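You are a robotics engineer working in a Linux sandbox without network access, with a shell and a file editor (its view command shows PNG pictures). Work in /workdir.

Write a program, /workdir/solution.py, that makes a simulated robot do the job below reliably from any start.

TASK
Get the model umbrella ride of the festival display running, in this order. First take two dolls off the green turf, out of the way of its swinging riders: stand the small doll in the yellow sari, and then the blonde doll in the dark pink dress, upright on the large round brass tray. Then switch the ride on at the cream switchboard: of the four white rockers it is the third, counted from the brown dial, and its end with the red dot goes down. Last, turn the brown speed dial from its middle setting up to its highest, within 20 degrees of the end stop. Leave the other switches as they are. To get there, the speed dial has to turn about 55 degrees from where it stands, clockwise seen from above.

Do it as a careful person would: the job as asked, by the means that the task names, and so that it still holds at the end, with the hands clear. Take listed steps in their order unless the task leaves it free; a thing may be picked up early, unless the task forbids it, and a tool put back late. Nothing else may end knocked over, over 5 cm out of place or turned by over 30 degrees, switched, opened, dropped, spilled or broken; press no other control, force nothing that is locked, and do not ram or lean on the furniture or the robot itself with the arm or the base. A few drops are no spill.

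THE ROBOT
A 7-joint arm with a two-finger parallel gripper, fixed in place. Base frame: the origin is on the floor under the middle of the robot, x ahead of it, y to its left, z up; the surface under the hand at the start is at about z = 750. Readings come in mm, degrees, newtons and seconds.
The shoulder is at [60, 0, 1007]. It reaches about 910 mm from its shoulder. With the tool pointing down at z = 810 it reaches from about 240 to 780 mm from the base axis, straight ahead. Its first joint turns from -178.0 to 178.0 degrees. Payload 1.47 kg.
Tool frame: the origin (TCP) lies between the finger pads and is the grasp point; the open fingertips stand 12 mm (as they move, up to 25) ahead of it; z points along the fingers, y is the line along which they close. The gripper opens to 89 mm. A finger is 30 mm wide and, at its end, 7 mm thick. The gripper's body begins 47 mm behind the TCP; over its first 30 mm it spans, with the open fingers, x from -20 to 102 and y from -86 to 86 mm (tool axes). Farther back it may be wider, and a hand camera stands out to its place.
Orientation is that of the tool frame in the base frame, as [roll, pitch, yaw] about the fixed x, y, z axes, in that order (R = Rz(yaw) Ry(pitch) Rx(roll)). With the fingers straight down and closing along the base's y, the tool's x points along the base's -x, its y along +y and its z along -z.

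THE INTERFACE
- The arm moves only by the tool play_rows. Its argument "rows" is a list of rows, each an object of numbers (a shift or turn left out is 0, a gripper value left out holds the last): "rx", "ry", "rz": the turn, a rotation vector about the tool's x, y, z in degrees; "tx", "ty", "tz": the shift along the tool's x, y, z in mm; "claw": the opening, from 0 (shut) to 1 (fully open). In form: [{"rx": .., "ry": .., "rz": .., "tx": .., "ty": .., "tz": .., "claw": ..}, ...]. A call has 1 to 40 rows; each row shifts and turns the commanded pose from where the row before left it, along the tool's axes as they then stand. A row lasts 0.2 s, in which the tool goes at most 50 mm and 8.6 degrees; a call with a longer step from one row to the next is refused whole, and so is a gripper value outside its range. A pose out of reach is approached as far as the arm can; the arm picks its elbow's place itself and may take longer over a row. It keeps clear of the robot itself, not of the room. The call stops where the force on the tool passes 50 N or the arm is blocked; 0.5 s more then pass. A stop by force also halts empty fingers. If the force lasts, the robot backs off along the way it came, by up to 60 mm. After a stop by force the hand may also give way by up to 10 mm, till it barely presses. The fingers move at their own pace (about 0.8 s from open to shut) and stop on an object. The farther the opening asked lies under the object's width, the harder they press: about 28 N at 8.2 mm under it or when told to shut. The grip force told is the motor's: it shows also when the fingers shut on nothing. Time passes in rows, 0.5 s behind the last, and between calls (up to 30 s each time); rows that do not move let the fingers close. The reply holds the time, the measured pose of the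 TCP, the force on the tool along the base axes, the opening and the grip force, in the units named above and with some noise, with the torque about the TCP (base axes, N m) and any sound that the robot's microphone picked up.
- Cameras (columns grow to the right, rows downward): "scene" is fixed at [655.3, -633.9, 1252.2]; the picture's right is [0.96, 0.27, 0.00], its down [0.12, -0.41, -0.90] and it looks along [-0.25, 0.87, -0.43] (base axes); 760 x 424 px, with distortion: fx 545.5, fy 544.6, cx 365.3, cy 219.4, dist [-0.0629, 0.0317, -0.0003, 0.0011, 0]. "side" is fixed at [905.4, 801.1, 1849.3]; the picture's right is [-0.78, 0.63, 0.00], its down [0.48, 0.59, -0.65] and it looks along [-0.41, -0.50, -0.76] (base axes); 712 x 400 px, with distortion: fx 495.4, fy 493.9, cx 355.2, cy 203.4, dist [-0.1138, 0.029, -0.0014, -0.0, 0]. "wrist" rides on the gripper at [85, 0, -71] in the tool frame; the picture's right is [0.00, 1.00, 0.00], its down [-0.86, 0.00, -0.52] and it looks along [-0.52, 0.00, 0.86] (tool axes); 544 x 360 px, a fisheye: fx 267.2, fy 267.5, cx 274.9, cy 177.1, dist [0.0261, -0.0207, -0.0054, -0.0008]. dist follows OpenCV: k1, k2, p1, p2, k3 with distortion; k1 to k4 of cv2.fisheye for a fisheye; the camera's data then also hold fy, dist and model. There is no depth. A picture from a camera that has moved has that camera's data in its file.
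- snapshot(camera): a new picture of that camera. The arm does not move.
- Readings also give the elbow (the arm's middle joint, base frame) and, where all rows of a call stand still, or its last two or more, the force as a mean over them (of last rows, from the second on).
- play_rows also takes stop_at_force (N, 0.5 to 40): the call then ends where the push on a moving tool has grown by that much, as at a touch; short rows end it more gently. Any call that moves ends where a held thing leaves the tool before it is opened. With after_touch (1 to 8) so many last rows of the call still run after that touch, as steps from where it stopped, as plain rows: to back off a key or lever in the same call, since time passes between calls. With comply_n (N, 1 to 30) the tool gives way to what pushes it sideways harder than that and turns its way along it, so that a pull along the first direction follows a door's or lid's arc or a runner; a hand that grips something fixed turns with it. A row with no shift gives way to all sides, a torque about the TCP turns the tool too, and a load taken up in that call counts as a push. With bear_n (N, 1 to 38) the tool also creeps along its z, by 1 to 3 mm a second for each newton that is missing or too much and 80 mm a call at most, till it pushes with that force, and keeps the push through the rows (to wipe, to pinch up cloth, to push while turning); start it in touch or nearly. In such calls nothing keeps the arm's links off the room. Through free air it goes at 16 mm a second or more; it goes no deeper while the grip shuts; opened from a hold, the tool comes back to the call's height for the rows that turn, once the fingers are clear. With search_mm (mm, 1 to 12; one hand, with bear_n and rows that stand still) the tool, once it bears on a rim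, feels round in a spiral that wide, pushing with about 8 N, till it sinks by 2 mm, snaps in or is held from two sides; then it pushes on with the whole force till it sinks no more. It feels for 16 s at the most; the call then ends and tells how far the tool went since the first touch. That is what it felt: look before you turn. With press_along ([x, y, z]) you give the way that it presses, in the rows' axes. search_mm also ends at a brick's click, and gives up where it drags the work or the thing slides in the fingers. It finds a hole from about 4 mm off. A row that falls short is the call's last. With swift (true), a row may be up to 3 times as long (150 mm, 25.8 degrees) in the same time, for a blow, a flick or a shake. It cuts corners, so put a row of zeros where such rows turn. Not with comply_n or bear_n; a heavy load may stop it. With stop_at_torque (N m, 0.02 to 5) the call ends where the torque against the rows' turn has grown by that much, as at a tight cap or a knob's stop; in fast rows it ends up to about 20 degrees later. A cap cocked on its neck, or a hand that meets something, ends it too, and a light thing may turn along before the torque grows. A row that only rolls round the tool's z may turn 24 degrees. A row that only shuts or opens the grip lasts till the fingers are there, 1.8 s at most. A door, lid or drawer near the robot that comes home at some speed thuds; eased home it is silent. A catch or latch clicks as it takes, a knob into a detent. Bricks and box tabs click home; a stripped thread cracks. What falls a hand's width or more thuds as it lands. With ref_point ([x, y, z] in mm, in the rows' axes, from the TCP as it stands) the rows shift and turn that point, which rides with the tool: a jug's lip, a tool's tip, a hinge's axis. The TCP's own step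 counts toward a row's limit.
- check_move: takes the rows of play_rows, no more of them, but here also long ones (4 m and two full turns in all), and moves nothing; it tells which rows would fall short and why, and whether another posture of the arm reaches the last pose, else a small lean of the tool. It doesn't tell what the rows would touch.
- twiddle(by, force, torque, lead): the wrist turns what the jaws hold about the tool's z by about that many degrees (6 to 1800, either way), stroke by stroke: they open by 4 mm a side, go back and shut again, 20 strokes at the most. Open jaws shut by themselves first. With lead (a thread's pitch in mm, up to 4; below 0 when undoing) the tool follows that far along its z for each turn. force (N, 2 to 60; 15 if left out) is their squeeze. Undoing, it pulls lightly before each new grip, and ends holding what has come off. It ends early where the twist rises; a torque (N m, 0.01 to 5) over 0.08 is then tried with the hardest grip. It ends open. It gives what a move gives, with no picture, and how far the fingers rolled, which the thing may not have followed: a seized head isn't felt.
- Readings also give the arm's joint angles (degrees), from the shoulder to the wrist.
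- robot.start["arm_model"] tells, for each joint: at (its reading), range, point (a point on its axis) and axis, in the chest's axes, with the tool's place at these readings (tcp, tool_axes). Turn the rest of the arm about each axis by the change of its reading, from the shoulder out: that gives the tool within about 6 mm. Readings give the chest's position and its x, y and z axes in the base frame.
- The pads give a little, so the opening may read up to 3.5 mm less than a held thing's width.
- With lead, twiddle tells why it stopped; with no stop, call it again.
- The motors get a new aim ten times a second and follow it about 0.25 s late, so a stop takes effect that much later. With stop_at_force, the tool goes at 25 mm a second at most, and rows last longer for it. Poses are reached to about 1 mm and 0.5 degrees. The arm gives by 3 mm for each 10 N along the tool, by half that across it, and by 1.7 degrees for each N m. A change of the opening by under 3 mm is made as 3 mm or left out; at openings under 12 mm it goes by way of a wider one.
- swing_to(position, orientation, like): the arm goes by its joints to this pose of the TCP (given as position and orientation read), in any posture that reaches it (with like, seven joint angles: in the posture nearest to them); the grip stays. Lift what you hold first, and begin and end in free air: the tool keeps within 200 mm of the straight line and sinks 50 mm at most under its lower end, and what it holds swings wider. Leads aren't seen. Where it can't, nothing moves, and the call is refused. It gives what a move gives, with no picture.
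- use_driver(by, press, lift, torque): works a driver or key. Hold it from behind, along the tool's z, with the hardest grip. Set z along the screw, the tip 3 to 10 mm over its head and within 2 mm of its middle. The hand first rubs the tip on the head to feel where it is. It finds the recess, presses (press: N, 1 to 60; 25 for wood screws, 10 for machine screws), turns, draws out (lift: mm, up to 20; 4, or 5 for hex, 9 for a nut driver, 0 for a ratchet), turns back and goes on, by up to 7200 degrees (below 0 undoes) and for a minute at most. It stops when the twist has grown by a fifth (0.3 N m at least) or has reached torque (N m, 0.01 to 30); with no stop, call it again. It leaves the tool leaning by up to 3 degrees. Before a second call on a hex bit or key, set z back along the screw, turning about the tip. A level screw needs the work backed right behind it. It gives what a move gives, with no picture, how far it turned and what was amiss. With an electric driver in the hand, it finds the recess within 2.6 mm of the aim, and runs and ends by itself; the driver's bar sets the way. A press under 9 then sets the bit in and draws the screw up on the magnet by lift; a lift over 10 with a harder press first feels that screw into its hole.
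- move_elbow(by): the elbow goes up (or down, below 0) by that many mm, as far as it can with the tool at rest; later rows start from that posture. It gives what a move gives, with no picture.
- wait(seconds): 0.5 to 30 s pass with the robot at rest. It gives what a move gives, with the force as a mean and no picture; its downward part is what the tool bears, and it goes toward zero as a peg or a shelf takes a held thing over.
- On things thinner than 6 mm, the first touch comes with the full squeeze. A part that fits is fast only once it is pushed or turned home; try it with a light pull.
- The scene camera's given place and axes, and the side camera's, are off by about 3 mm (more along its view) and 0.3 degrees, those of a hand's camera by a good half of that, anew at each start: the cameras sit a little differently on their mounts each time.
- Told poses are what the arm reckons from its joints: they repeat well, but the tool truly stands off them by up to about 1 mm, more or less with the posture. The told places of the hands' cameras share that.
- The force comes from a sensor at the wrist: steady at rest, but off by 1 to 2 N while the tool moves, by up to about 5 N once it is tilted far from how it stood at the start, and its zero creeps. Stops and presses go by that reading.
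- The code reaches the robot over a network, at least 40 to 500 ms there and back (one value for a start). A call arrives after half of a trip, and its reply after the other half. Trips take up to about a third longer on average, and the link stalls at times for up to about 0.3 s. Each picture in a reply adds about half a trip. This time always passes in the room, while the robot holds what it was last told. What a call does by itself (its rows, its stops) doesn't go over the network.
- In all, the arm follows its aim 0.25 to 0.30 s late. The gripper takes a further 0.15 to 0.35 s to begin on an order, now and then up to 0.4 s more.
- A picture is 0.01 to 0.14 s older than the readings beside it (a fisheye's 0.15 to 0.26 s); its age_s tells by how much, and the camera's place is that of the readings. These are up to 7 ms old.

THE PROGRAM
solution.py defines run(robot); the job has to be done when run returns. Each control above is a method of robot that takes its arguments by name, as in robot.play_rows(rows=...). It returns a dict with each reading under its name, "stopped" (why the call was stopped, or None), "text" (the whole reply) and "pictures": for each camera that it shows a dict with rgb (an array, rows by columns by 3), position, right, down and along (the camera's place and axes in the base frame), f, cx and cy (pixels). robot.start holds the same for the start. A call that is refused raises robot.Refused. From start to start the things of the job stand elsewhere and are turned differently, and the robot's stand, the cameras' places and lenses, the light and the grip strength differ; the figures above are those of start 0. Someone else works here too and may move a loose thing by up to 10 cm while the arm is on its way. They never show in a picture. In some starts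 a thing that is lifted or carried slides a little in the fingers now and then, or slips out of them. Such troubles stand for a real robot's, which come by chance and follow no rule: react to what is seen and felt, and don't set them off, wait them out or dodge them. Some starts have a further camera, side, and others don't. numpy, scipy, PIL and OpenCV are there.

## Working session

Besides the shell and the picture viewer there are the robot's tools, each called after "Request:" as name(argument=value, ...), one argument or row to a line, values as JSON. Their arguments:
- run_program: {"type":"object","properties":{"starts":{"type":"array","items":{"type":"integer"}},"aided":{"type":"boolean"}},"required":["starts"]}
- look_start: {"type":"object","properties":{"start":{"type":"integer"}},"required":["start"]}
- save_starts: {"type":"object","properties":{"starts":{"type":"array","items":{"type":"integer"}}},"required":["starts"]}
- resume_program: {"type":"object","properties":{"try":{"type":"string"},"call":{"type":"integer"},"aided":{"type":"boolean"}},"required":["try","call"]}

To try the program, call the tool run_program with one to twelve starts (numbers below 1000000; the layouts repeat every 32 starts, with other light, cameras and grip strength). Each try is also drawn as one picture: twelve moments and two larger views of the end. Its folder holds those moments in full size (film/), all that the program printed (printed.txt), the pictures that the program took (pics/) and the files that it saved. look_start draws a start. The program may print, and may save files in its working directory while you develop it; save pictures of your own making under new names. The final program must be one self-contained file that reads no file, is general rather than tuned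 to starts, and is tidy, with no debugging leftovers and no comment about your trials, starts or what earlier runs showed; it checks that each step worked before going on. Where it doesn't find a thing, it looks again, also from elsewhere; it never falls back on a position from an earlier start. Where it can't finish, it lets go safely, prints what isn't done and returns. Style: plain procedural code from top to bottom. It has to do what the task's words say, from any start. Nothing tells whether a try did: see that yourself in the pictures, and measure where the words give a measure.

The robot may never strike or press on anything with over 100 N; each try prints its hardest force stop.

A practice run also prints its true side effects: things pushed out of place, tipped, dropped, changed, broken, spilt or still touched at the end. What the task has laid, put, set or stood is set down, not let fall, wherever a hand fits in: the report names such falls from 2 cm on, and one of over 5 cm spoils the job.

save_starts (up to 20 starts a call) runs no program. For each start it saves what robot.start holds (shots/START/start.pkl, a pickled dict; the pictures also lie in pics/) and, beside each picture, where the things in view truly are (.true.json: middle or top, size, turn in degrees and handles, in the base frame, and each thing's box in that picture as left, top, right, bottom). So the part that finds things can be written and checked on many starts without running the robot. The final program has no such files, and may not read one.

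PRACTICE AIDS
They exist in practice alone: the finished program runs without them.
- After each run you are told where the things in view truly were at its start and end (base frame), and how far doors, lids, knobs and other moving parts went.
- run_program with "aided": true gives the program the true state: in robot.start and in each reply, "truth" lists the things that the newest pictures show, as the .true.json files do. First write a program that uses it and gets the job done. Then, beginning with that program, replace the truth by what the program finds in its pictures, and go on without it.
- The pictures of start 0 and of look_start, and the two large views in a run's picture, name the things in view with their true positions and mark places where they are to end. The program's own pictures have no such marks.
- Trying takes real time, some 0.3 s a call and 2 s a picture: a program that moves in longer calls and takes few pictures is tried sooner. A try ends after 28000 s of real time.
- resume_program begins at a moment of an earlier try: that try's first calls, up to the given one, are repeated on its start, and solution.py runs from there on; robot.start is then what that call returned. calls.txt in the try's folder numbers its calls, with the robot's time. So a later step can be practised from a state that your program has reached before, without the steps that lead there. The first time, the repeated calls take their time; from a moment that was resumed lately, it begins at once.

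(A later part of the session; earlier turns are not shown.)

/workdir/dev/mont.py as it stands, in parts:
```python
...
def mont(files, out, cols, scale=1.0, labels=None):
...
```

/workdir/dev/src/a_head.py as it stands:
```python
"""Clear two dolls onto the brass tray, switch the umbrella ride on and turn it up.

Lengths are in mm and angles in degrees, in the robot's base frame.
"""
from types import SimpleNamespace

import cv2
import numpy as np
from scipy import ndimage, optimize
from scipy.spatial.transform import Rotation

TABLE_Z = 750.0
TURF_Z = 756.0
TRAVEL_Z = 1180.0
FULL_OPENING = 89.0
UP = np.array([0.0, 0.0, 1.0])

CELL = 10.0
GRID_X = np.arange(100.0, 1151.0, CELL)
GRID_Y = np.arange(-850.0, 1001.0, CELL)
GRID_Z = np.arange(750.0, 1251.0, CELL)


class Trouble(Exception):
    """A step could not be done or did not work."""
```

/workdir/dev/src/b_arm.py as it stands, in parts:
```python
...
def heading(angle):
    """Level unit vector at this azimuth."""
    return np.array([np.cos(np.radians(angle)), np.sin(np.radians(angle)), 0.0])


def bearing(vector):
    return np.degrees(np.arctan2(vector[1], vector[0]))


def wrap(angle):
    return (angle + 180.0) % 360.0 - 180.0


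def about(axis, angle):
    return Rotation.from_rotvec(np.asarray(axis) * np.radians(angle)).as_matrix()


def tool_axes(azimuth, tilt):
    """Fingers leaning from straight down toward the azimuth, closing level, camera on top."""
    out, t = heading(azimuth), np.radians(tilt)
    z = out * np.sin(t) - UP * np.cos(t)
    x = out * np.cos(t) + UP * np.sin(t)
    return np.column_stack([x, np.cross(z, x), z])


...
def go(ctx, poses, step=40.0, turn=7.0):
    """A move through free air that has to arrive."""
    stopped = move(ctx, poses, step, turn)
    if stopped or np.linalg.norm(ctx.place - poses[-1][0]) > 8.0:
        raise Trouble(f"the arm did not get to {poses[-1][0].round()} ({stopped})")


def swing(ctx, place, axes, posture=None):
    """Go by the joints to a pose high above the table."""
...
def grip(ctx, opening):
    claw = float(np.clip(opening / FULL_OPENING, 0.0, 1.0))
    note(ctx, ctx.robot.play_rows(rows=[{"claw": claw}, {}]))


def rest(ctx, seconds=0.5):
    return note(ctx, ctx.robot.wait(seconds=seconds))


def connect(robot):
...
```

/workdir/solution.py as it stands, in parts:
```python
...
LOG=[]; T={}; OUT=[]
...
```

```bash
cd /workdir; cat dev/src/d_plan.py; cat dev/e4.py; cat dev/kin.py dev/mont.py dev/fake.py dev/brief.sh
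```

```text
# ---------------------------------------------------------------- planning

def hand_balls(opening):
    """Balls (x, y, z, radius) in the tool frame that cover the hand and wrist."""
    half = opening / 2
    tip = 25.0 - 13.0 * (opening / FULL_OPENING) ** 2
    balls = [(90, 0, -78, 25), (60, 0, -110, 14), (-45, 0, -107, 28), (0, 0, -160, 45),
             (0, 0, -205, 50), (0, 0, -247, 50)]
    for side in (-1, 1):
        balls += [(x, side * (half + 5), z, 9) for x in (-8, 8) for z in (tip - 7, tip - 25)]
        balls += [(0, side * (half + 10), -35, 16), (0, side * (0.6 * half + 43), -68, 17),
                  (0, side * 22, -78, 36), (0, side * 15, -115, 40)]
    return np.array(balls, float)


def free_space(heights, balls=()):
    """Distance to the nearest obstacle on the voxel grid: a height map and extra balls."""
    taken = GRID_Z <= heights[..., None]
    room = ndimage.distance_transform_edt(~taken, sampling=CELL) - CELL / 2
    return SimpleNamespace(room=room, balls=np.reshape(balls, (-1, 4)))


def clearance(space, centres, radii):
    """Gap between each ball and the obstacles."""
    index = (centres.reshape(-1, 3) - [GRID_X[0], GRID_Y[0], GRID_Z[0]]) / CELL
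    gap = ndimage.map_coordinates(space.room, index.T, order=1, mode="nearest")
    gap = gap.reshape(centres.shape[:-1]) + np.maximum(centres[..., 2] - GRID_Z[-1], 0)
    for *centre, radius in space.balls:
        gap = np.minimum(gap, np.linalg.norm(centres - centre, axis=-1) - radius)
    return gap - radii


def arm_clearance(ctx, space, postures, opening, load=None):
    """Least gap of forearm, hand and load (balls in the tool frame) in each posture."""
    points, _, tcp, axes = forward(ctx, postures.reshape(-1, 7))
    balls = hand_balls(opening) if load is None else np.vstack([hand_balls(opening), load])
    hand = tcp[:, None] + balls[:, :3] @ axes.transpose(0, 2, 1)
    shares = np.linspace(0, 1, 6)[:, None]
    forearm = points[:, 3:4] * (1 - shares) + points[:, 5:6] * shares
    centres = np.concatenate([hand, forearm], 1)
    radii = np.concatenate([balls[:, 3], np.full(len(shares), 62.0)])
    gap = clearance(space, centres, radii)
    from_column = np.linalg.norm(centres[..., :2] - ctx.shoulder[:2], axis=-1) - radii - 75.0
    above_column = centres[..., 2] - radii - ctx.shoulder[2] - 60.0
    gap = np.minimum(gap, np.maximum(from_column, above_column))
    return gap.min(1).reshape(postures.shape[:-1])


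def crowding(gap):
    """Cost of a gap: nothing when wide, steep when narrow."""
    return (np.maximum(45.0 - gap, 0) / 12.0) ** 2


def strain(ctx, postures):
    """Cost of a stretched or folded elbow and of joints near their ends."""
    low, high = np.array(ctx.robot.start["arm_model"]["range"]).T
    to_end = np.minimum(postures - low, high - postures).min(-1)
    return (np.maximum(22.0 - to_end, 0) / 8.0) ** 2 \
        + (np.maximum(60.0 - postures[..., 3], 0) / 12.0) ** 2


def rank_routes(ctx, space, routes, opening, load=None, least=4.0):
    """Cost of each route (a list of poses) from the present pose; inf if it is not possible."""
    paths = [interpolate([(ctx.place, ctx.axes)] + route, 25.0, 5.0) for route in routes]
    postures, short = trace(ctx, np.tile(ctx.joints, (len(paths), 1)), paths)
    gaps = arm_clearance(ctx, space, postures, opening, load)
    steps = np.abs(np.diff(postures, axis=1)).max(-1)
    cost = crowding(gaps.min(1)) + 0.05 * (crowding(gaps[:, 1:]) * (steps > 0.05)).sum(1) \
        + strain(ctx, postures[:, 1:]).max(1) + steps.sum(1) / 100.0 + (steps.max(1) / 15.0) ** 2
    clear = gaps.min(1) >= np.minimum(least, gaps[:, 0] - 1.0)
    return np.where(clear & (short < 3.0), cost, np.inf)


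def best_route(ctx, routes, costs):
    """The cheapest route that the robot says it can follow, or None."""
    for k in np.argsort(costs)[:12]:
        if np.isfinite(costs[k]) and can_move(ctx, routes[k]):
            return routes[k]
    return None


def via_routes(start, goal, heights):
    """Ways from start to goal: up to a height, across (straight or round a bend), down."""
    (p0, r0), (p1, r1) = start, goal
    across = np.cross(UP, p1 - p0)
    across /= max(np.linalg.norm(across), 1.0)
    turn = wrap(bearing(r1[:, 1]) - bearing(r0[:, 1]))
    routes = []
    for z in heights:
        a, b = np.array([*p0[:2], max(z, p0[2])]), np.array([*p1[:2], max(z, p1[2])])
        for bend in (0.0, -70.0, 70.0, -150.0, 150.0):
            for swung in (turn, turn - 360.0 * np.sign(turn))[:1 + (abs(turn) > 120.0)]:
                halves = [about(UP, swung / 2) @ r0, about(UP, -swung / 2) @ r1]
                middle = Rotation.from_matrix(halves).mean().as_matrix()
                routes.append([(a, r0), ((a + b) / 2 + bend * across, middle), (b, r1), goal])
    return routes


def travel(ctx, space, place, axes):
    """Bring the empty hand to a pose, straight if that is clear, else from above."""
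    goal = (place, axes)
    routes = [[goal]] + via_routes((ctx.place, ctx.axes), goal, (1000.0, 1090.0, TRAVEL_Z))
    costs = rank_routes(ctx, space, routes, ctx.opening, least=10.0)
    route = best_route(ctx, routes, costs)
    if route is None:
        raise Trouble(f"no clear way to {place.round()}")
    go(ctx, route)


import pickle
LOG=[]; T={}; OUT=[]
def say(*a): OUT.append(' '.join(map(str,a)))
DOLLS={'sari':dict(name='yellow sari doll',head=np.array([4,2,153.]),width=22,back=5,balls=np.array([(0,0,45,43),(5,0,90,32),(2,0,120,27),(9,1.5,152,16)],float)),
       'blonde':dict(name='blonde doll',head=np.array([-8,1.5,143.]),width=60,back=2,balls=np.array([(0,0,22,22),(0,0,50,33),(0,0,95,26),(-8,1.5,143,32),(28,14,120,13),(28,14,85,13),(-32,-18,98,9),(-42,-40,88,9)],float))}
def snap(ctx,tag,cams=('wrist',)):
    for c in cams:
        r=ctx.robot.snapshot(camera=c)
        for t in r.get('truth',[]): T[t['name']]=t
        LOG.append(dict(tag=tag,cam=c,pic=r['pictures'][c],truth=r.get('truth'),place=ctx.place,axes=ctx.axes,opening=ctx.opening))
    return r
def tr(ctx,kind,tag):
    t=[t for t in ctx.reply['truth'] if t['name']==DOLLS[kind]['name']]
    t=t[0] if t else {}
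    say(f"  {tag:8s} t={ctx.reply['clock']} tcp={ctx.place.round()} w={ctx.opening} g={ctx.reply['grasp_force']} F={ctx.force} | {t.get('centre')} yaw {t.get('yaw')} tilt {t.get('tilt')} z {t.get('foot_top_z')}", [l for l in ctx.reply['text'].split('\n') if 'sound' in l or 'heard' in l], (ctx.reply['stopped'] or '')[:60])
def pose_of(kind):
    t=T[DOLLS[kind]['name']]; return np.array([*t['centre'][:2],t['foot_top_z'][0]]),about(UP,t['yaw'])
def balls_of(kind):
    p,R=pose_of(kind); b=DOLLS[kind]['balls']; return np.c_[p+b[:,:3]@R.T,b[:,3]]
def world(other):
    X,Y=np.meshgrid(GRID_X,GRID_Y,indexing='ij'); H=np.full(X.shape,700.)
    s=np.array(T['umbrella switch']['centre']); ride=s[:2]+[238,451]
    def cyl(c,r,z): H[np.hypot(X-c[0],Y-c[1])<r]=np.maximum(z,H[np.hypot(X-c[0],Y-c[1])<r])
    cyl(ride,92,1030); cyl(ride,50,1090); cyl(ride+[-271,318],45,895); cyl(ride+[-25,327],45,920); cyl(ride+[-30,650],150,1050)
    H[X>s[0]+440]=1100
    H[(abs(X-s[0])<55)&(abs(Y-s[1]+55)<155)]=815
    if 'small potted plant' in T:
        p=T['small potted plant']['centre']; H[(abs(X-p[0])<55)&(abs(Y-p[1])<115)]=895
    return free_space(H,balls_of(other))
def transfer(ctx,kind,other):
    D=DOLLS[kind]; space=world(other)
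    p,R=pose_of(kind); head=p+R@D['head']
    rad=bearing(head-ctx.shoulder)
    C=[(rad+o,t) for o in range(-90,91,10) for t in range(20,71,10)]
    A=np.array([tool_axes(*c) for c in C]); P=head-D['back']*A[:,:,2]
    q,m=easy_postures(ctx,P,A); q2,m2=inverse(ctx,q,P-80*A[:,:,2],A,8)
    gap=np.minimum(arm_clearance(ctx,space,q,89),arm_clearance(ctx,space,q2,89))
    cost=crowding(gap)+strain(ctx,q)+np.array([(wrap(a-rad)/60)**2+((t-30)/25)**2 for a,t in C])
    rel=np.array([(a+90-bearing(R[:,0]))%180 for a,t in C])
    if kind=='blonde': cost+=3*np.cos(np.radians(rel-20))**2
    cost[(m>1)|(m2>1)|(gap<4)]=np.inf
    k=np.argmin(cost); say(kind,'az',round(C[k][0]-rad),'tilt',C[k][1],'rel',rel[k].round(),'gap',gap[k].round(),'cost',cost[k].round(1))
    A=A[k]
    full=world(other); full.balls=np.vstack([full.balls,balls_of(kind)])
    travel(ctx,full,P[k]-130*A[:,2]+30*UP,A); rest(ctx); snap(ctx,kind+'_far'); tr(ctx,kind,'far')
    p,R=pose_of(kind); head=p+R@D['head']
    go(ctx,[(head-75*A[:,2],A)]); rest(ctx); snap(ctx,kind+'_near'); tr(ctx,kind,'near')
    p,R=pose_of(kind); head=p+R@D['head']
    grip(ctx,min(89,D['width']+36)); go(ctx,[(head-75*A[:,2],A),(head-D['back']*A[:,2],A)],15); rest(ctx); tr(ctx,kind,'at'); 
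    grip(ctx,D['width']+14); 
    note(ctx,ctx.robot.play_rows(rows=[{'claw':c/89} for c in np.linspace(D['width']+14,0,8)]+[{}]*2)); tr(ctx,kind,'shut'); 
    load=balls_of(kind); load[:,:3]=(load[:,:3]-ctx.place)@ctx.axes
    drop=ctx.place[2]-TURF_Z; foot=(np.array([*p[:2],TURF_Z])-ctx.place)@ctx.axes
    go(ctx,[(ctx.place+25*UP,ctx.axes)],8); rest(ctx); tr(ctx,kind,'lifted'); snap(ctx,kind+'_lifted')
    tray=np.array([*T['large brass tray']['centre'][:2],757.])
    if kind=='sari': slots=[tray+45*heading(90)]
    else:
        away=bearing(tray-pose_of('sari')[0]); slots=[tray+52*heading(away+o) for o in (-20,0,20)]
    G=[]
    for s in slots:
        for turn in range(-180,180,15):
            a=about(UP,turn)@ctx.axes; G.append((s-a@foot,a,turn))
    q,m=easy_postures(ctx,np.array([g[0] for g in G]),np.array([g[1] for g in G]))
    gap=np.minimum(arm_clearance(ctx,space,q,D['width'],load),arm_clearance(ctx,space,q,D['width']+30))
    cost=crowding(gap)+strain(ctx,q)+np.abs(q-ctx.joints).max(1)/100; cost[(m>1)|(gap<4)]=np.inf
    routes=[]; extra=[]
    for k in np.argsort(cost)[:5]:
        for r in via_routes((ctx.place,ctx.axes),(G[k][0]+35*UP,G[k][1]),TURF_Z+drop+np.array([40,100,190])):
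            routes.append(r); extra.append(cost[k]+(r[1][0][2]-TURF_Z-drop)/100)
    costs=rank_routes(ctx,space,routes,D['width'],load)+extra
    route=best_route(ctx,routes,costs)
    say('  route',np.sort(costs)[:3].round(1),[r[0].round().tolist() for r in route],[round(bearing(r[1][:,1])) for r in route])
    for r in route:
        go(ctx,[r],22,5); tr(ctx,kind,'carry')
    rest(ctx); snap(ctx,kind+'_hover',('wrist','scene'))
    move(ctx,[(ctx.place-50*UP,ctx.axes)],2.5,stop_at_force=3); tr(ctx,kind,'touch'); rest(ctx); tr(ctx,kind,'touch')
    note(ctx,ctx.robot.play_rows(rows=[{'claw':min(c/89,1)} for c in np.linspace(ctx.opening,ctx.opening+30,8)]+[{}]*2)); tr(ctx,kind,'open')
    go(ctx,[(ctx.place-90*ctx.axes[:,2],ctx.axes)],15); grip(ctx,89); snap(ctx,kind+'_done'); tr(ctx,kind,'done')
    go(ctx,[(ctx.place+90*UP,ctx.axes)]); rest(ctx); snap(ctx,kind+'_check')
def controls(ctx):
    space=world('sari'); space.balls=np.vstack([space.balls,balls_of('blonde')])
    sw=np.array(T['umbrella switch']['pivot']); dial=np.array(T['speed dial']['pivot'])
    def st(tag):
        t={t['name']:t.get('now') for t in ctx.reply['truth']}
        say(f"  {tag:8s} t={ctx.reply['clock']} tcp={ctx.place.round(1)} az={bearing(ctx.axes[:,0]):.1f} w={ctx.opening} F={ctx.force} T={ctx.torque}",t.get('umbrella switch'),t.get('speed dial'),{k:v for k,v in ctx.reply.items() if 'sound' in k or 'heard' in k}, (ctx.reply['stopped'] or '')[:60])
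    A=tool_axes(0,25)
    travel(ctx,space,(sw+dial)/2+[-50,0,130],A); rest(ctx); snap(ctx,'board')
    A=tool_axes(0,15); edge=A@[-15,0,25]
    travel(ctx,space,sw+[10,0,75]-edge,A); grip(ctx,0); snap(ctx,'board_near')
    go(ctx,[(sw+[10,0,22]-edge,A)]); rest(ctx); st('over')
    move(ctx,[(ctx.place-22*UP,A)],1.5,stop_at_force=2); st('touch')
    for k in range(8):
        move(ctx,[(ctx.place-2*UP,A)],2); st('push')
        if ctx.reply.get('heard') or abs(ctx.force[2])>20: break
    go(ctx,[(sw+[10,0,75]-edge,A)]); rest(ctx); snap(ctx,'switched'); grip(ctx,62)
    rad=bearing(dial-ctx.shoulder)
    A=tool_axes(rad+26,15)
    travel(ctx,space,dial+[0,0,31]-70*A[:,2],A); rest(ctx); snap(ctx,'dial_near')
    c=dial+[0,0,20]
    go(ctx,[(c-10*A[:,2],A)],12); st('at')
    grip(ctx,0); st('shut')
    p0,a0=ctx.place,ctx.axes
    move(ctx,[(c+about(UP,-k)@(p0-c),about(UP,-k)@a0) for k in np.linspace(4,55,14)]); st('turn')
    grip(ctx,62); go(ctx,[(ctx.place-60*ctx.axes[:,2],ctx.axes)],15); rest(ctx); snap(ctx,'turned')
    travel(ctx,space,ctx.shoulder+470*heading(rad+20)+120*UP,tool_axes(rad+20,35)); swing(ctx,np.array([600,dial[1]+450,1200]),tool_axes(30,55)); rest(ctx,3); snap(ctx,'end'); rest(ctx); snap(ctx,'end')
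def run(robot):
    ctx=connect(robot)
    for t in robot.start['truth']: T[t['name']]=t
    try:
        go(ctx,[(np.array([*ctx.place[:2],TRAVEL_Z]),ctx.axes)])
        for az,r,z,tilt in [(-45,430,1180,38),(-15,430,1180,38),(15,430,1180,38),(45,430,1180,38),(-25,620,1200,55),(0,620,1200,55),(25,620,1200,55),(50,620,1200,55)]:
            p=ctx.shoulder+r*heading(az); p[2]=z
            swing(ctx,p,tool_axes(az,tilt)); rest(ctx)
            snap(ctx,'survey')
        for a,b in (('sari','blonde'),('blonde','sari')):
            try: transfer(ctx,a,b)
            except Trouble as e:
                say('TROUBLE',e); tr(ctx,a,'trouble'); rest(ctx,2); grip(ctx,89); tr(ctx,a,'trouble'); go(ctx,[(np.array([*ctx.place[:2],1100]),ctx.axes)]); rest(ctx); snap(ctx,a+'_dropped',('wrist','scene')); tr(ctx,a,'trouble')
        try: controls(ctx)
        except Trouble as e: say('TROUBLE',e)
    finally:
        pickle.dump(LOG,open('log.pkl','wb')); open('log.txt','w').write('\n'.join(OUT))
import numpy as np
from scipy.spatial.transform import Rotation as Rot

def tool_R(az, tilt, up):
    a, t = np.radians([az, tilt])
    z = np.array([np.sin(t)*np.cos(a), np.sin(t)*np.sin(a), -np.cos(t)])
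    x = np.array([np.cos(t)*np.cos(a), np.cos(t)*np.sin(a), np.sin(t)]) * (1 if up else -1)
    return np.column_stack([x, np.cross(z, x), z])

def project(pic, P):
    P = np.asarray(P, float) - pic['position']
    x, y, z = P @ pic['right'], P @ pic['down'], P @ pic['along']
    k = pic['dist']
    if pic['model'] == 'fisheye':
        r = np.hypot(x, y) + 1e-9
        t = np.arctan2(r, z); t2 = t*t
        s = t*(1+t2*(k[0]+t2*(k[1]+t2*(k[2]+t2*k[3]))))/r
        u, v = x*s, y*s
    else:
        x, y = x/z, y/z
        r2 = x*x+y*y
        s = 1+r2*(k[0]+r2*(k[1]+r2*k[4]))
        u = x*s+2*k[2]*x*y+k[3]*(r2+2*x*x)
        v = y*s+k[2]*(r2+2*y*y)+2*k[3]*x*y
    return np.stack([pic['cx']+pic['f']*u, pic['cy']+pic['fy']*v], -1)
import sys, cv2, numpy as np
def mont(files, out, cols, scale=1.0, labels=None):
    ims=[cv2.imread(f) if isinstance(f,str) else f for f in files]
    h=max(i.shape[0] for i in ims); w=max(i.shape[1] for i in ims)
    rows=(len(ims)+cols-1)//cols
    M=np.zeros((rows*h,cols*w,3),np.uint8)
    for k,i in enumerate(ims):
        i=i.copy()
        if labels: cv2.putText(i,str(labels[k]),(5,18),0,0.6,(0,255,255),2)
        M[k//cols*h:k//cols*h+i.shape[0],k%cols*w:k%cols*w+i.shape[1]]=i
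    if scale!=1: M=cv2.resize(M,None,fx=scale,fy=scale,interpolation=cv2.INTER_AREA if scale<1 else cv2.INTER_CUBIC)
    cv2.imwrite(out,M)
import pickle
from types import SimpleNamespace
def fake(i): return SimpleNamespace(start=pickle.load(open(f'/workdir/shots/{i}/start.pkl','rb')))
for d in "$@"; do echo == $d; grep -E "^sari|^blonde|shut .*tilt|TROU|trouble|turn |open" $d/log.txt | sed -E 's/(F|T|tcp)=\[[^]]*\]//g; s/\.0\b//g; s/ +/ /g; s/z \[.*\] \[\]//' | cut -c1-100; done
```

```bash
cd /workdir; cat > dev/show.py <<'E'
import sys,pickle,cv2,numpy as np
sys.path.insert(0,'/workdir/dev')
from mont import mont
def load(run): return pickle.load(open(f'/workdir/runs/{run}/log.pkl','rb'))
if __name__=='__main__':
    L=load(sys.argv[1]); tags=sys.argv[2].split(',')
    S=[e for e in L if any(t in e['tag'] for t in tags)]
    mont([e['pic']['rgb'][...,::-1].copy() for e in S],'/workdir/dev/t.png',int(sys.argv[3]),float(sys.argv[4]) if len(sys.argv)>4 else 1,[e['tag'] for e in S])
E
python dev/show.py 010_start9 survey 3; cat runs/010_start9/log.txt | cut -c1-220 | head -40
```

```text
sari az -60 tilt 50 rel 72.0 gap 18.0 cost 6.6
  far      t=37.4 tcp=[ 698.  334. 1027.] w=88.7 g=0.1 F=[-0.7  0.3 -0.3] | [781.0, 266.0, 841.0] yaw 158.0 tilt 0 z [756.0, 926.0] [] 
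  near     t=40.2 tcp=[732. 302. 957.] w=88.7 g=0.0 F=[-0.7  0.4 -0.2] | [781.0, 266.0, 841.0] yaw 158.0 tilt 0 z [756.0, 926.0] [] 
  at       t=45.5 tcp=[773. 268. 912.] w=58.0 g=0.0 F=[-0.6  0.4 -0.2] | [781.0, 266.0, 841.0] yaw 158.0 tilt 0 z [756.0, 926.0] [] 
  shut     t=52.0 tcp=[774. 268. 912.] w=17.3 g=25.0 F=[-0.7  0.5 -0.2] | [782.0, 272.0, 844.0] yaw 158.0 tilt 4 z [756.0, 932.0] [] 
  lifted   t=54.7 tcp=[774. 268. 937.] w=17.3 g=24.5 F=[-0.6  0.3 -1.3] | [782.0, 272.0, 869.0] yaw 158.0 tilt 4 z [781.0, 957.0] [] 
  route [11.7 11.8 12. ] [[774.0, 268.0, 952.0], [455.0, 189.0, 952.0], [334.0, -116.0, 952.0], [334.0, -116.0, 948.0]] [-130, 178, 125, 125]
  carry    t=56.5 tcp=[773. 268. 951.] w=17.3 g=24.9 F=[-0.7  0.2 -1. ] | [782.0, 272.0, 884.0] yaw 158.0 tilt 4 z [796.0, 972.0] [] 
  carry    t=60.2 tcp=[455. 187. 952.] w=17.3 g=24.3 F=[-1.1  0.  -0.7] | [463.0, 183.0, 886.0] yaw 106.0 tilt 4 z [798.0, 974.0] [] 
  carry    t=63.9 tcp=[ 333. -115.  951.] w=17.3 g=23.8 F=[-0.5 -0.5 -0.4] | [334.0, -125.0, 886.0] yaw 53.0 tilt 4 z [798.0, 974.0] [] 
  carry    t=64.9 tcp=[ 334. -117.  947.] w=17.3 g=24.6 F=[-0.5 -0.3 -0.2] | [336.0, -127.0, 882.0] yaw 53.0 tilt 5 z [794.0, 970.0] [] 
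  touch    t=71.3 tcp=[ 334. -117.  904.] w=24.5 g=27.8 F=[-0.9 -0.3 -0.2] | [337.0, -127.0, 841.0] yaw 53.0 tilt 8 z [751.0, 930.0] [] stopped in row 20: the force on the tool changed by as much 
  touch    t=72.5 tcp=[ 334. -117.  904.] w=25.2 g=27.6 F=[-0.7 -0.2 -0.4] | [338.0, -128.0, 841.0] yaw 53.0 tilt 8 z [751.0, 931.0] [] 
  open     t=75.2 tcp=[ 334. -116.  904.] w=54.7 g=0.0 F=[-0.8  0.   0.3] | [348.0, -136.0, 844.0] yaw 56.0 tilt 12 z [752.0, 935.0] [] 
  done     t=78.9 tcp=[390. -77. 962.] w=88.7 g=0.1 F=[-0.8 -0.3 -0.2] | [420.0, -106.0, 908.0] yaw 56.0 tilt 12 z [816.0, 999.0] [] 
blonde az 30 tilt 50 rel 84.0 gap 38.0 cost 1.8
  far      t=90.8 tcp=[ 709. -362. 1014.] w=88.7 g=0.1 F=[-0.1  0.3 -1.4] | [801.0, -354.0, 842.0] yaw -169.0 tilt 0 z [756.0, 928.0] [] 
  near     t=93.5 tcp=[ 752. -359.  947.] w=88.7 g=0.1 F=[ 0.1  0.4 -1.3] | [801.0, -354.0, 842.0] yaw -169.0 tilt 0 z [756.0, 928.0] [] 
  at       t=98.0 tcp=[ 807. -354.  900.] w=88.7 g=0.1 F=[-0.1  0.3 -1.3] | [812.0, -365.0, 842.0] yaw -175.0 tilt 2 z [756.0, 929.0] [] 
  shut     t=109.8 tcp=[ 807. -355.  906.] w=22.9 g=23.7 F=[ 0.4 -0.7  5. ] | [837.0, -363.0, 846.0] yaw 151.0 tilt 21 z [748.0, 944.0] [] 
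  lifted   t=112.7 tcp=[ 807. -355.  925.] w=21.6 g=26.5 F=[-0.2  0.1 -2.3] | [836.0, -364.0, 865.0] yaw 149.0 tilt 23 z [767.0, 963.0] [] 
  route [5.8 5.9 5.9] [[807.0, -355.0, 1006.0], [492.0, -399.0, 1006.0], [281.0, -161.0, 1006.0], [281.0, -161.0, 942.0]] [-85, -48, -10, -10]
  carry    t=114.9 tcp=[ 807. -354. 1006.] w=21.6 g=26.2 F=[ 0.1  0.1 -2.6] | [836.0, -364.0, 945.0] yaw 148.0 tilt 24 z [847.0, 1043.0] [] 
  carry    t=118.6 tcp=[ 492. -397. 1006.] w=13.7 g=22.5 F=[ 1.1  0.5 -1.3] | [825.0, -515.0, 785.0] yaw -56.0 tilt 88 z [743.0, 827.0] [] 
  carry    t=122.4 tcp=[ 280. -162. 1004.] w=13.7 g=21.9 F=[ 0.9  0.  -1.1] | [825.0, -515.0, 785.0] yaw -56.0 tilt 88 z [743.0, 827.0] [] 
  carry    t=123.7 tcp=[ 281. -161.  942.] w=13.7 g=21.7 F=[ 0.8  0.3 -1. ] | [825.0, -515.0, 785.0] yaw -56.0 tilt 88 z [743.0, 827.0] [] 
  touch    t=128.9 tcp=[ 281. -161.  914.] w=13.1 g=22.2 F=[ 1.   0.1 -0.1] | [825.0, -515.0, 785.0] yaw -56.0 tilt 88 z [743.0, 827.0] [] stopped in row 14: the force on the tool changed by as much 
  touch    t=130.1 tcp=[ 281. -161.  914.] w=13.1 g=21.7 F=[ 1.1  0.1 -0.2] | [825.0, -515.0, 785.0] yaw -56.0 tilt 88 z [743.0, 827.0] [] 
  open     t=133.2 tcp=[ 281. -161.  914.] w=42.8 g=0.1 F=[ 0.8 -0.1  0. ] | [825.0, -515.0, 785.0] yaw -56.0 tilt 88 z [743.0, 827.0] [] 
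  done     t=137.3 tcp=[ 268. -229.  972.] w=88.7 g=0.2 F=[ 0.9  0.  -0.1] | [825.0, -515.0, 785.0] yaw -56.0 tilt 88 z [743.0, 827.0] [] 
  over     t=154.1 tcp=[ 593.3 -332.8  849.9] az=0.1 w=0.0 F=[ 0.  -0.1 -0.3] T=[ 0.03 -0.01  0.01] -0.0 60.0 {} 
  touch    t=157.2 tcp=[ 592.9 -333.1  836.4] az=0.1 w=0.0 F=[-0.4  0.   0.1] T=[ 0.02 -0.01  0.  ] 0.1 60.0 {} stopped in row 12: the force on the tool changed by as much 
  push     t=158.1 tcp=[ 593.1 -333.1  836.3] az=0.1 w=0.0 F=[-1.2  0.3  2.9] T=[0.04 0.04 0.  ] 0.3 60.0 {} 
  push     t=159.1 tcp=[ 593.4 -333.2  836.2] az=0.1 w=0.0 F=[-2.8 -0.2  5.6] T=[0.08 0.22 0.  ] 0.7 60.0 {} 
  push     t=160.0 tcp=[ 593.3 -333.2  836.2] az=-0.4 w=0.0 F=[-2.8 -0.6  8.5] T=[0.06 0.16 0.02] 1.0 60.0 {} 
  push     t=160.9 tcp=[ 593.4 -333.1  836. ] az=-0.0 w=0.0 F=[-3.5 -0.1 10.8] T=[0.06 0.2  0.01] 1.9 60.0 {} 
  push     t=161.9 tcp=[ 594.1 -332.3  831.6] az=0.1 w=0.0 F=[0.  0.  7.1] T=[0.02 0.03 0.01] 24.0 60.0 {'heard': 'click'} 
  at       t=172.0 tcp=[ 572.3 -492.   827.3] az=-17.6 w=61.6 F=[ 0.   0.1 -0.6] T=[ 0.   -0.02  0.  ] 24.0 60.0 {} 
  shut     t=174.3 tcp=[ 572.1 -492.1  827.6] az=-17.6 w=37.6 F=[ 0.6 -0.1 -0.5] T=[-0.19  0.02 -0.02] 24.0 60.1 {} 
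  turn     t=177.8 tcp=[ 573.6 -490.6  827.8] az=-72.8 w=37.6 F=[-1.8 -0.2 -0.2] T=[ 0.1  -0.32  0.  ] 24.0 115.3 {} 
```

View /workdir/dev/t.png

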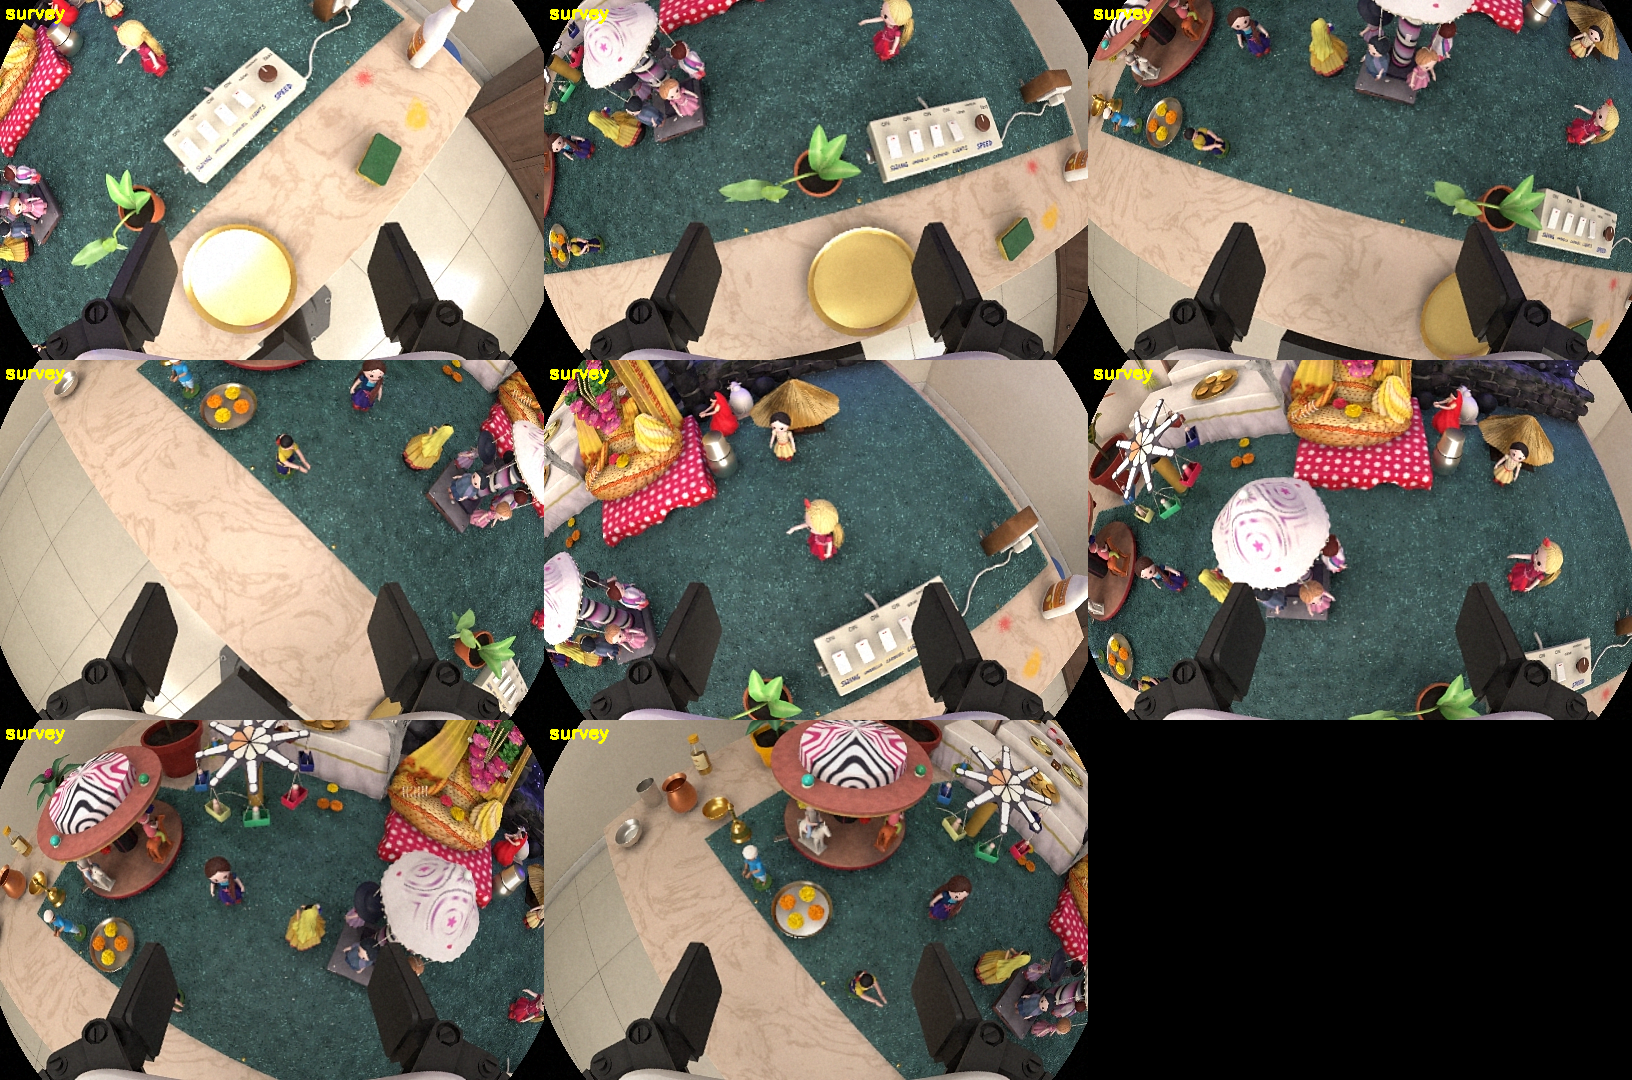

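```bash
cd /workdir; python dev/show.py 010_start9 sari_,blonde_near,blonde_lifted 3
```

```text
(no output)
```

View /workdir/dev/t.png

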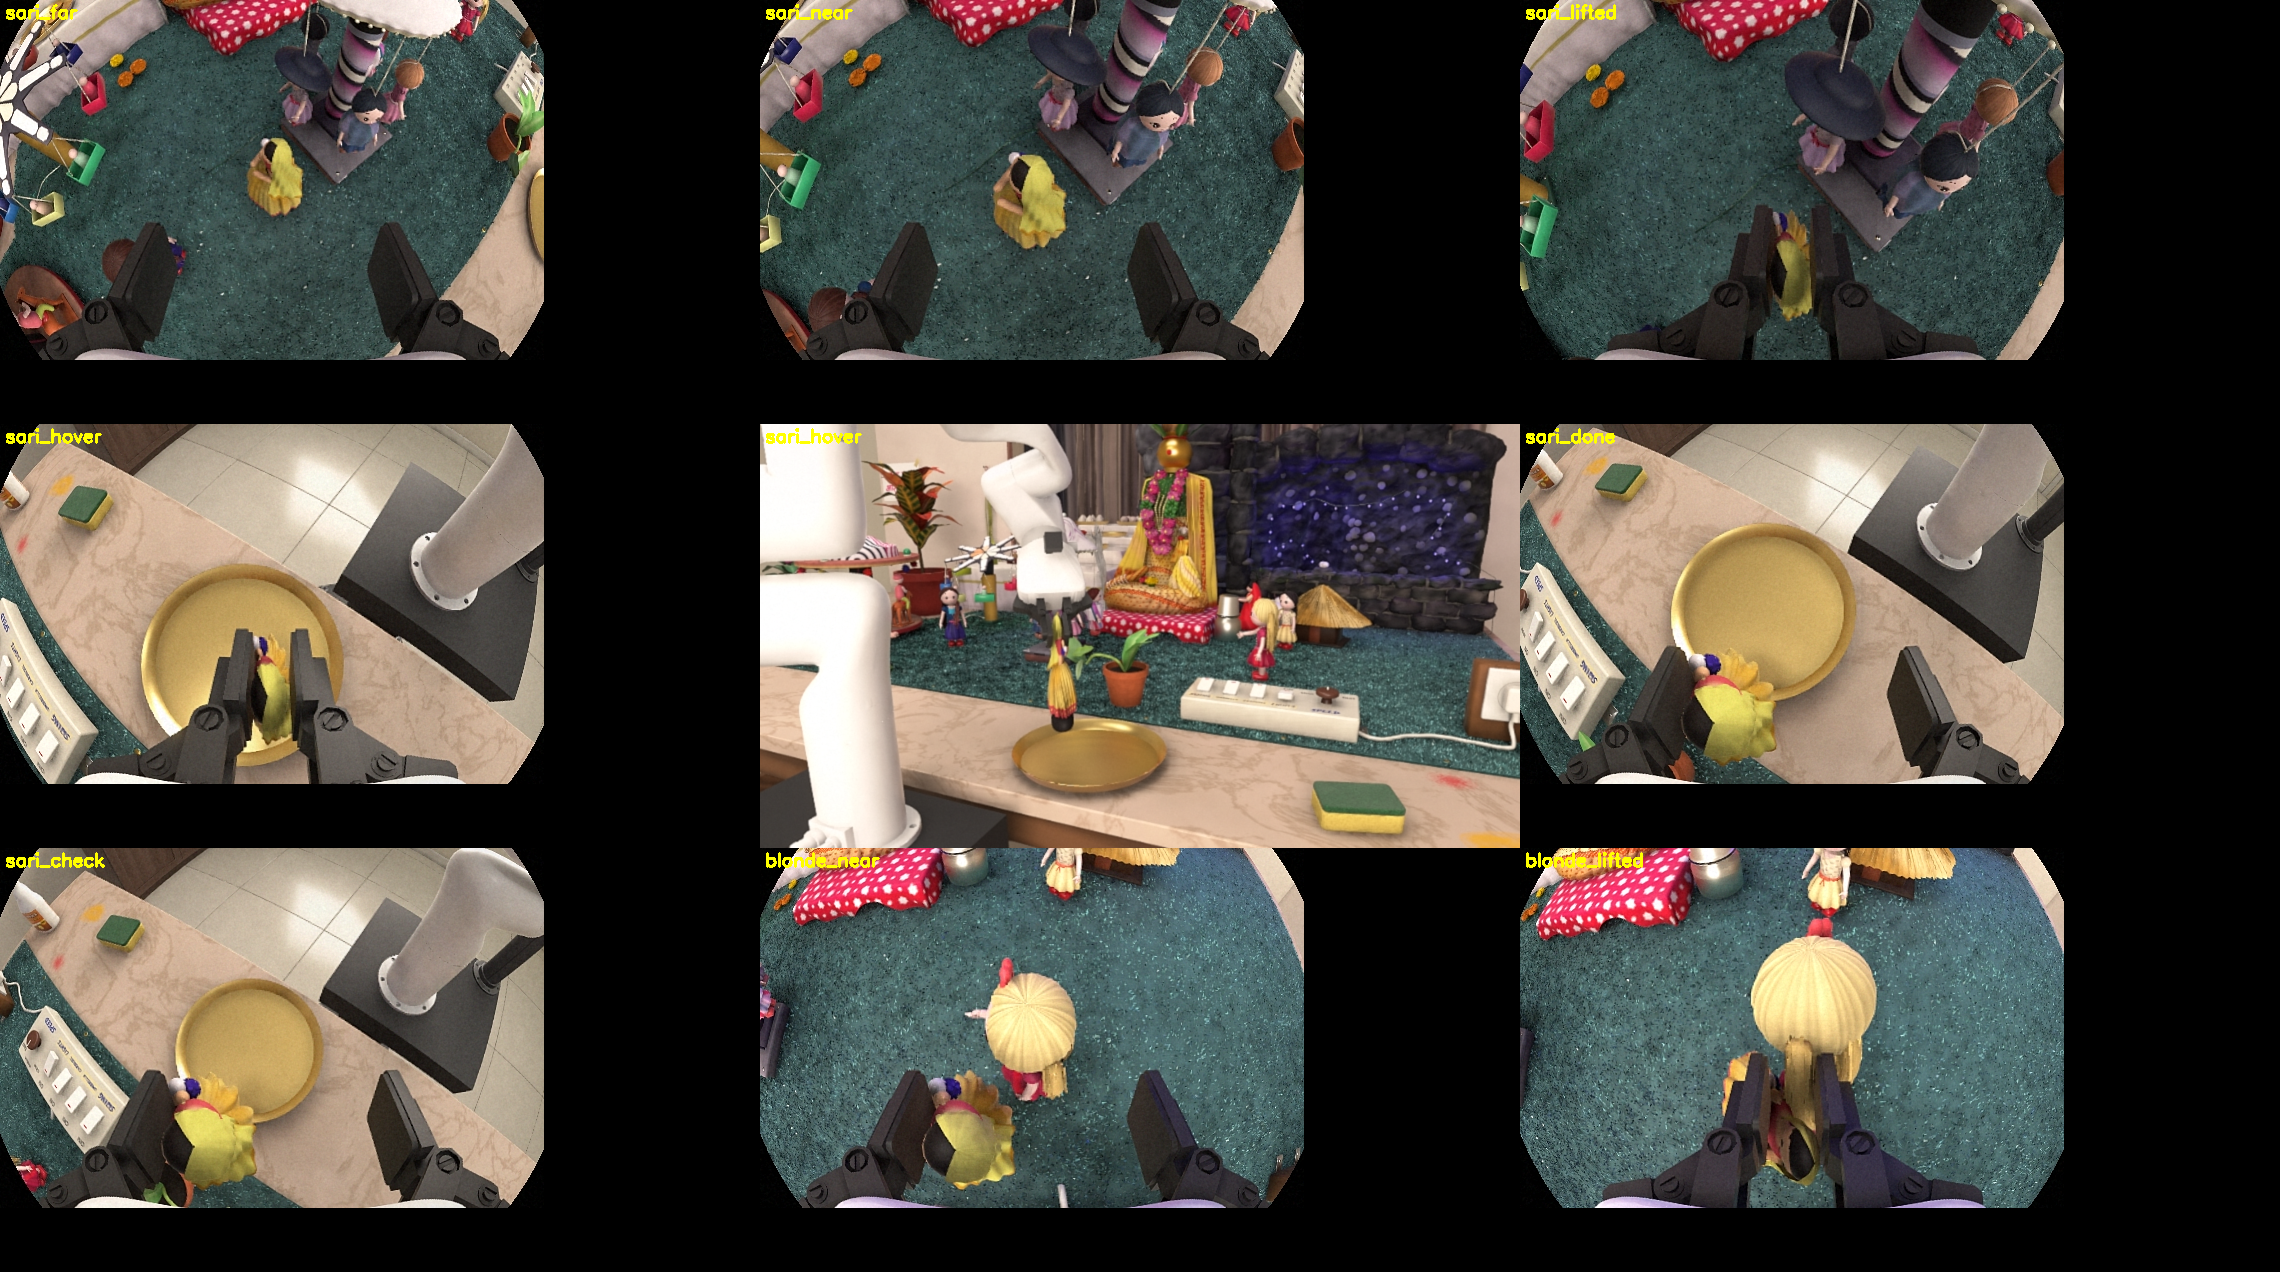

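```bash
cd /workdir; cat dev/e5.py | tail -40; cat runs/008_start0/printed.txt | head -60; ls runs/008_start0; python - <<'E'
import json,glob
t=json.load(open(glob.glob('/workdir/shots/9/pics/*scene*.true.json')[0]))
for x in (t if isinstance(t,list) else t['things']):
    if 'doll' in x['name']: print(x)
E
```

```text
def run(robot):
    ctx=connect(robot); out=[]
    T={t['name']:t for t in robot.start['truth']}
    name='blonde doll' if T['blonde doll']['centre'][0]<720 else 'yellow sari doll'
    def now():
        t=[t for t in ctx.reply['truth'] if t['name']==name][0]
        return np.array([*t['centre'][:2],756.]),t['yaw'],t['tilt']
    p,yaw,_=now()
    go(ctx,[(np.array([*ctx.place[:2],TRAVEL_Z]),ctx.axes)])
    rad=bearing(p-ctx.shoulder)
    swing(ctx,p+330*UP-30*heading(rad),tool_axes(rad,10))
    off=np.array([6,1,0.]) if name[0]=='y' else np.array([-8,1.5,0])
    try:
      for rel in (0,30,60,90,120,150) if name[0]=='y' else (0,20,40,60,80,100,120,140,160):
        for tip in (152,142,132,122,112,102) if name[0]=='y' else (135,122):
            p,yaw,_=now()
            az=rad+(yaw+rel-90-rad+90)%180-90
            A=tool_axes(az,0); c=p+about(UP,yaw)@off
            go(ctx,[(np.array([*ctx.place[:2],max(ctx.place[2],960)]),ctx.axes),(c+204*UP,A)])
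            go(ctx,[(c+(tip+(24 if name[0]=='y' else 19))*UP,A)],20)
            note(ctx,robot.play_rows(rows=[{'claw':c/89} for c in np.linspace(70,0,10)]+[{}]*2))
            p2,yaw2,tilt=now(); w=ctx.opening; F=ctx.force
            d=(p2-p)@about(UP,yaw)
            grip(ctx,89); rest(ctx)
            p3,yaw3,tilt3=now()
            out.append(f'rel {rel} tip {tip} w {w} shift {d[:2].round(1)} dyaw {wrap(yaw2-yaw)} tilt {tilt} Fz {F[2]} after {((p3-p)@about(UP,yaw))[:2].round()} {wrap(yaw3-yaw)} {tilt3}')
            if tilt3>10: return
    finally:
        open('log.txt','w').write('\n'.join(out))
calls.txt
film
film.png
log.txt
pics
printed.txt
solution.py
{'name': 'yellow sari doll', 'centre': [781.0, 266.0, 841.0], 'size': [85.0, 75.0, 170.0], 'yaw': 158.0, 'tilt': 0, 'foot_top_z': [756.0, 926.0], 'box': [232, 162, 267, 232]}
{'name': 'blonde doll', 'centre': [801.0, -354.0, 842.0], 'size': [76.0, 61.0, 172.0], 'yaw': -169.0, 'tilt': 0, 'foot_top_z': [756.0, 928.0], 'box': [487, 172, 519, 257]}
```

```bash
cd /workdir; cat > dev/e6.py <<'E'


import pickle
def run(robot):
    ctx=connect(robot); out=[]; LOG=[]
    name='yellow sari doll'
    def now():
        t=[t for t in ctx.reply['truth'] if t['name']==name][0]
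        return np.array([*t['centre'][:2],t['foot_top_z'][0]]),t['yaw'],t['tilt']
    def snap(tag,c='wrist'):
        r=robot.snapshot(camera=c); LOG.append(dict(tag=tag,cam=c,pic=r['pictures'][c],truth=r.get('truth'),place=ctx.place,axes=ctx.axes,opening=ctx.opening))
    p,yaw,_=now()
    go(ctx,[(np.array([*ctx.place[:2],TRAVEL_Z]),ctx.axes)])
    rad=bearing(p-ctx.shoulder)
    swing(ctx,p+330*UP-30*heading(rad),tool_axes(rad,10))
    off=np.array([4,1,0.])
    try:
      for rel in (0,90):
        for tip in (135,115,95):
            p,yaw,_=now(); p[2]=756
            az=rad+(yaw+rel-90-rad+90)%180-90
            A=tool_axes(az,0); c=p+about(UP,yaw)@off
            go(ctx,[(np.array([*ctx.place[:2],max(ctx.place[2],960)]),ctx.axes),(c+204*UP,A)])
            go(ctx,[(c+(tip+22)*UP,A)],20)
            out.append(f'rel {rel} tip {tip} F {ctx.force}')
            for w in range(72,0,-4):
                grip(ctx,w); rest(ctx)
                p2,yaw2,tilt=now(); d=(p2-p)@about(UP,yaw)
                out.append(f'   ask {w} w {ctx.opening} g {ctx.reply["grasp_force"]} shift {d.round(1)} dyaw {wrap(yaw2-yaw)} tilt {tilt} F {ctx.force}')
                if w%12==0 and ctx.reply["grasp_force"]>1: snap(f'{rel} {tip} {w}')
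                if ctx.reply["grasp_force"]>22: break
            grip(ctx,89); rest(ctx)
            p3,yaw3,tilt3=now()
            out.append(f' after {((p3-p)@about(UP,yaw)).round()} {wrap(yaw3-yaw)} {tilt3}')
            if tilt3>10: return
    finally:
        open('log.txt','w').write('\n'.join(out)); pickle.dump(LOG,open('log.pkl','wb'))
E
cat dev/src/a_head.py dev/src/b_arm.py dev/src/d_plan.py dev/e6.py > solution.py
```

```text
(no output)
```

Request:
run_program(
  starts=[5],
  aided=true,
)

```text
start 5: the program ran to its end; ended at 396 s after 263 calls; force stops 5, the hardest at 50 N; side effects: doll sari is still touched; picture: runs/011_start5/film.png
truly, at the start (base frame, mm): yellow sari doll middle [559.0, 419.0, 841.0], turned 75.0 degrees; large brass tray middle [312.0, 386.0, 760.0], turned 154.0 degrees; blonde doll middle [864.0, 61.0, 842.0], turned 170.0 degrees; umbrella switch middle [574.0, 18.0, 802.0], turned to -0.0 degrees (shut 0.0, open 24.0); speed dial middle [575.0, -143.0, 813.0], turned to 60.0 degrees (shut 0.0, open 120.0); sponge middle [300.0, -190.0, 766.0]; lights switch middle [576.0, -76.0, 802.0], turned to 24.0 degrees (shut 0.0, open 24.0); carousel switch middle [574.0, -29.0, 802.0], turned to -0.0 degrees (shut 0.0, open 24.0)
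truly, at the end (base frame, mm): yellow sari doll middle [538.0, 396.0, 840.0], turned 86.0 degrees; large brass tray middle [312.0, 386.0, 760.0], turned 154.0 degrees; blonde doll middle [864.0, 61.0, 842.0], turned 170.0 degrees; umbrella switch middle [574.0, 18.0, 802.0], turned to -0.0 degrees (shut 0.0, open 24.0); speed dial middle [575.0, -143.0, 813.0], turned to 60.0 degrees (shut 0.0, open 120.0); rose-frocked doll rider middle [756.0, 428.0, 868.0], turned to -0.0 degrees (shut -70.0, open 70.0); blue-frocked doll rider middle [756.0, 510.0, 868.0], turned to -0.0 degrees (shut -70.0, open 70.0); small potted plant middle [658.0, 237.0, 825.0], turned -90.0 degrees; floral-frocked doll rider middle [833.0, 403.0, 868.0], turned to -0.0 degrees (shut -70.0, open 70.0); black-hatted doll rider middle [833.0, 534.0, 884.0], turned to 0.0 degrees (shut -70.0, open 70.0); umbrella ride canopy middle [812.0, 469.0, 1041.0], turned to -0.0 degrees (shut 0.0, open 360.0); grey-frocked doll rider middle [881.0, 469.0, 868.0], turned to -0.0 degrees (shut -70.0, open 70.0); swing switch middle [574.0, 65.0, 802.0], turned to -0.0 degrees (shut 0.0, open 24.0); clay dancer figurine middle [541.0, 787.0, 823.0], turned 2.0 degrees; carousel switch middle [574.0, -29.0, 802.0], turned to -0.0 degrees (shut 0.0, open 24.0); blonde doll's left arm middle [843.0, 68.0, 841.0], turned to 6.0 degrees (shut 0.0, open 130.0)
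truly, parts that move: umbrella switch turns from 0 (shut) to 24 (open) degrees: -0 at the start, -0 to -0 on the way, -0 at the end; speed dial turns from 0 (shut) to 120 (open) degrees: 60 at the start, 60 to 60 on the way, 60 at the end; lights switch turns from 0 (shut) to 24 (open) degrees: 24 at the start, 24 to 24 on the way, 24 at the end; carousel switch turns from 0 (shut) to 24 (open) degrees: -0 at the start, -0 to -0 on the way, -0 at the end; umbrella ride canopy turns from 0 (shut) to 360 (open) degrees: -0 at the start, -0 to -0 on the way, -0 at the end; rose-frocked doll rider turns from -70 (shut) to 70 (open) degrees: -0 at the start, -0 to -0 on the way, -0 at the end; blue-frocked doll rider turns from -70 (shut) to 70 (open) degrees: -0 at the start, -0 to -0 on the way, -0 at the end; floral-frocked doll rider turns from -70 (shut) to 70 (open) degrees: -0 at the start, -0 to -0 on the way, -0 at the end
```

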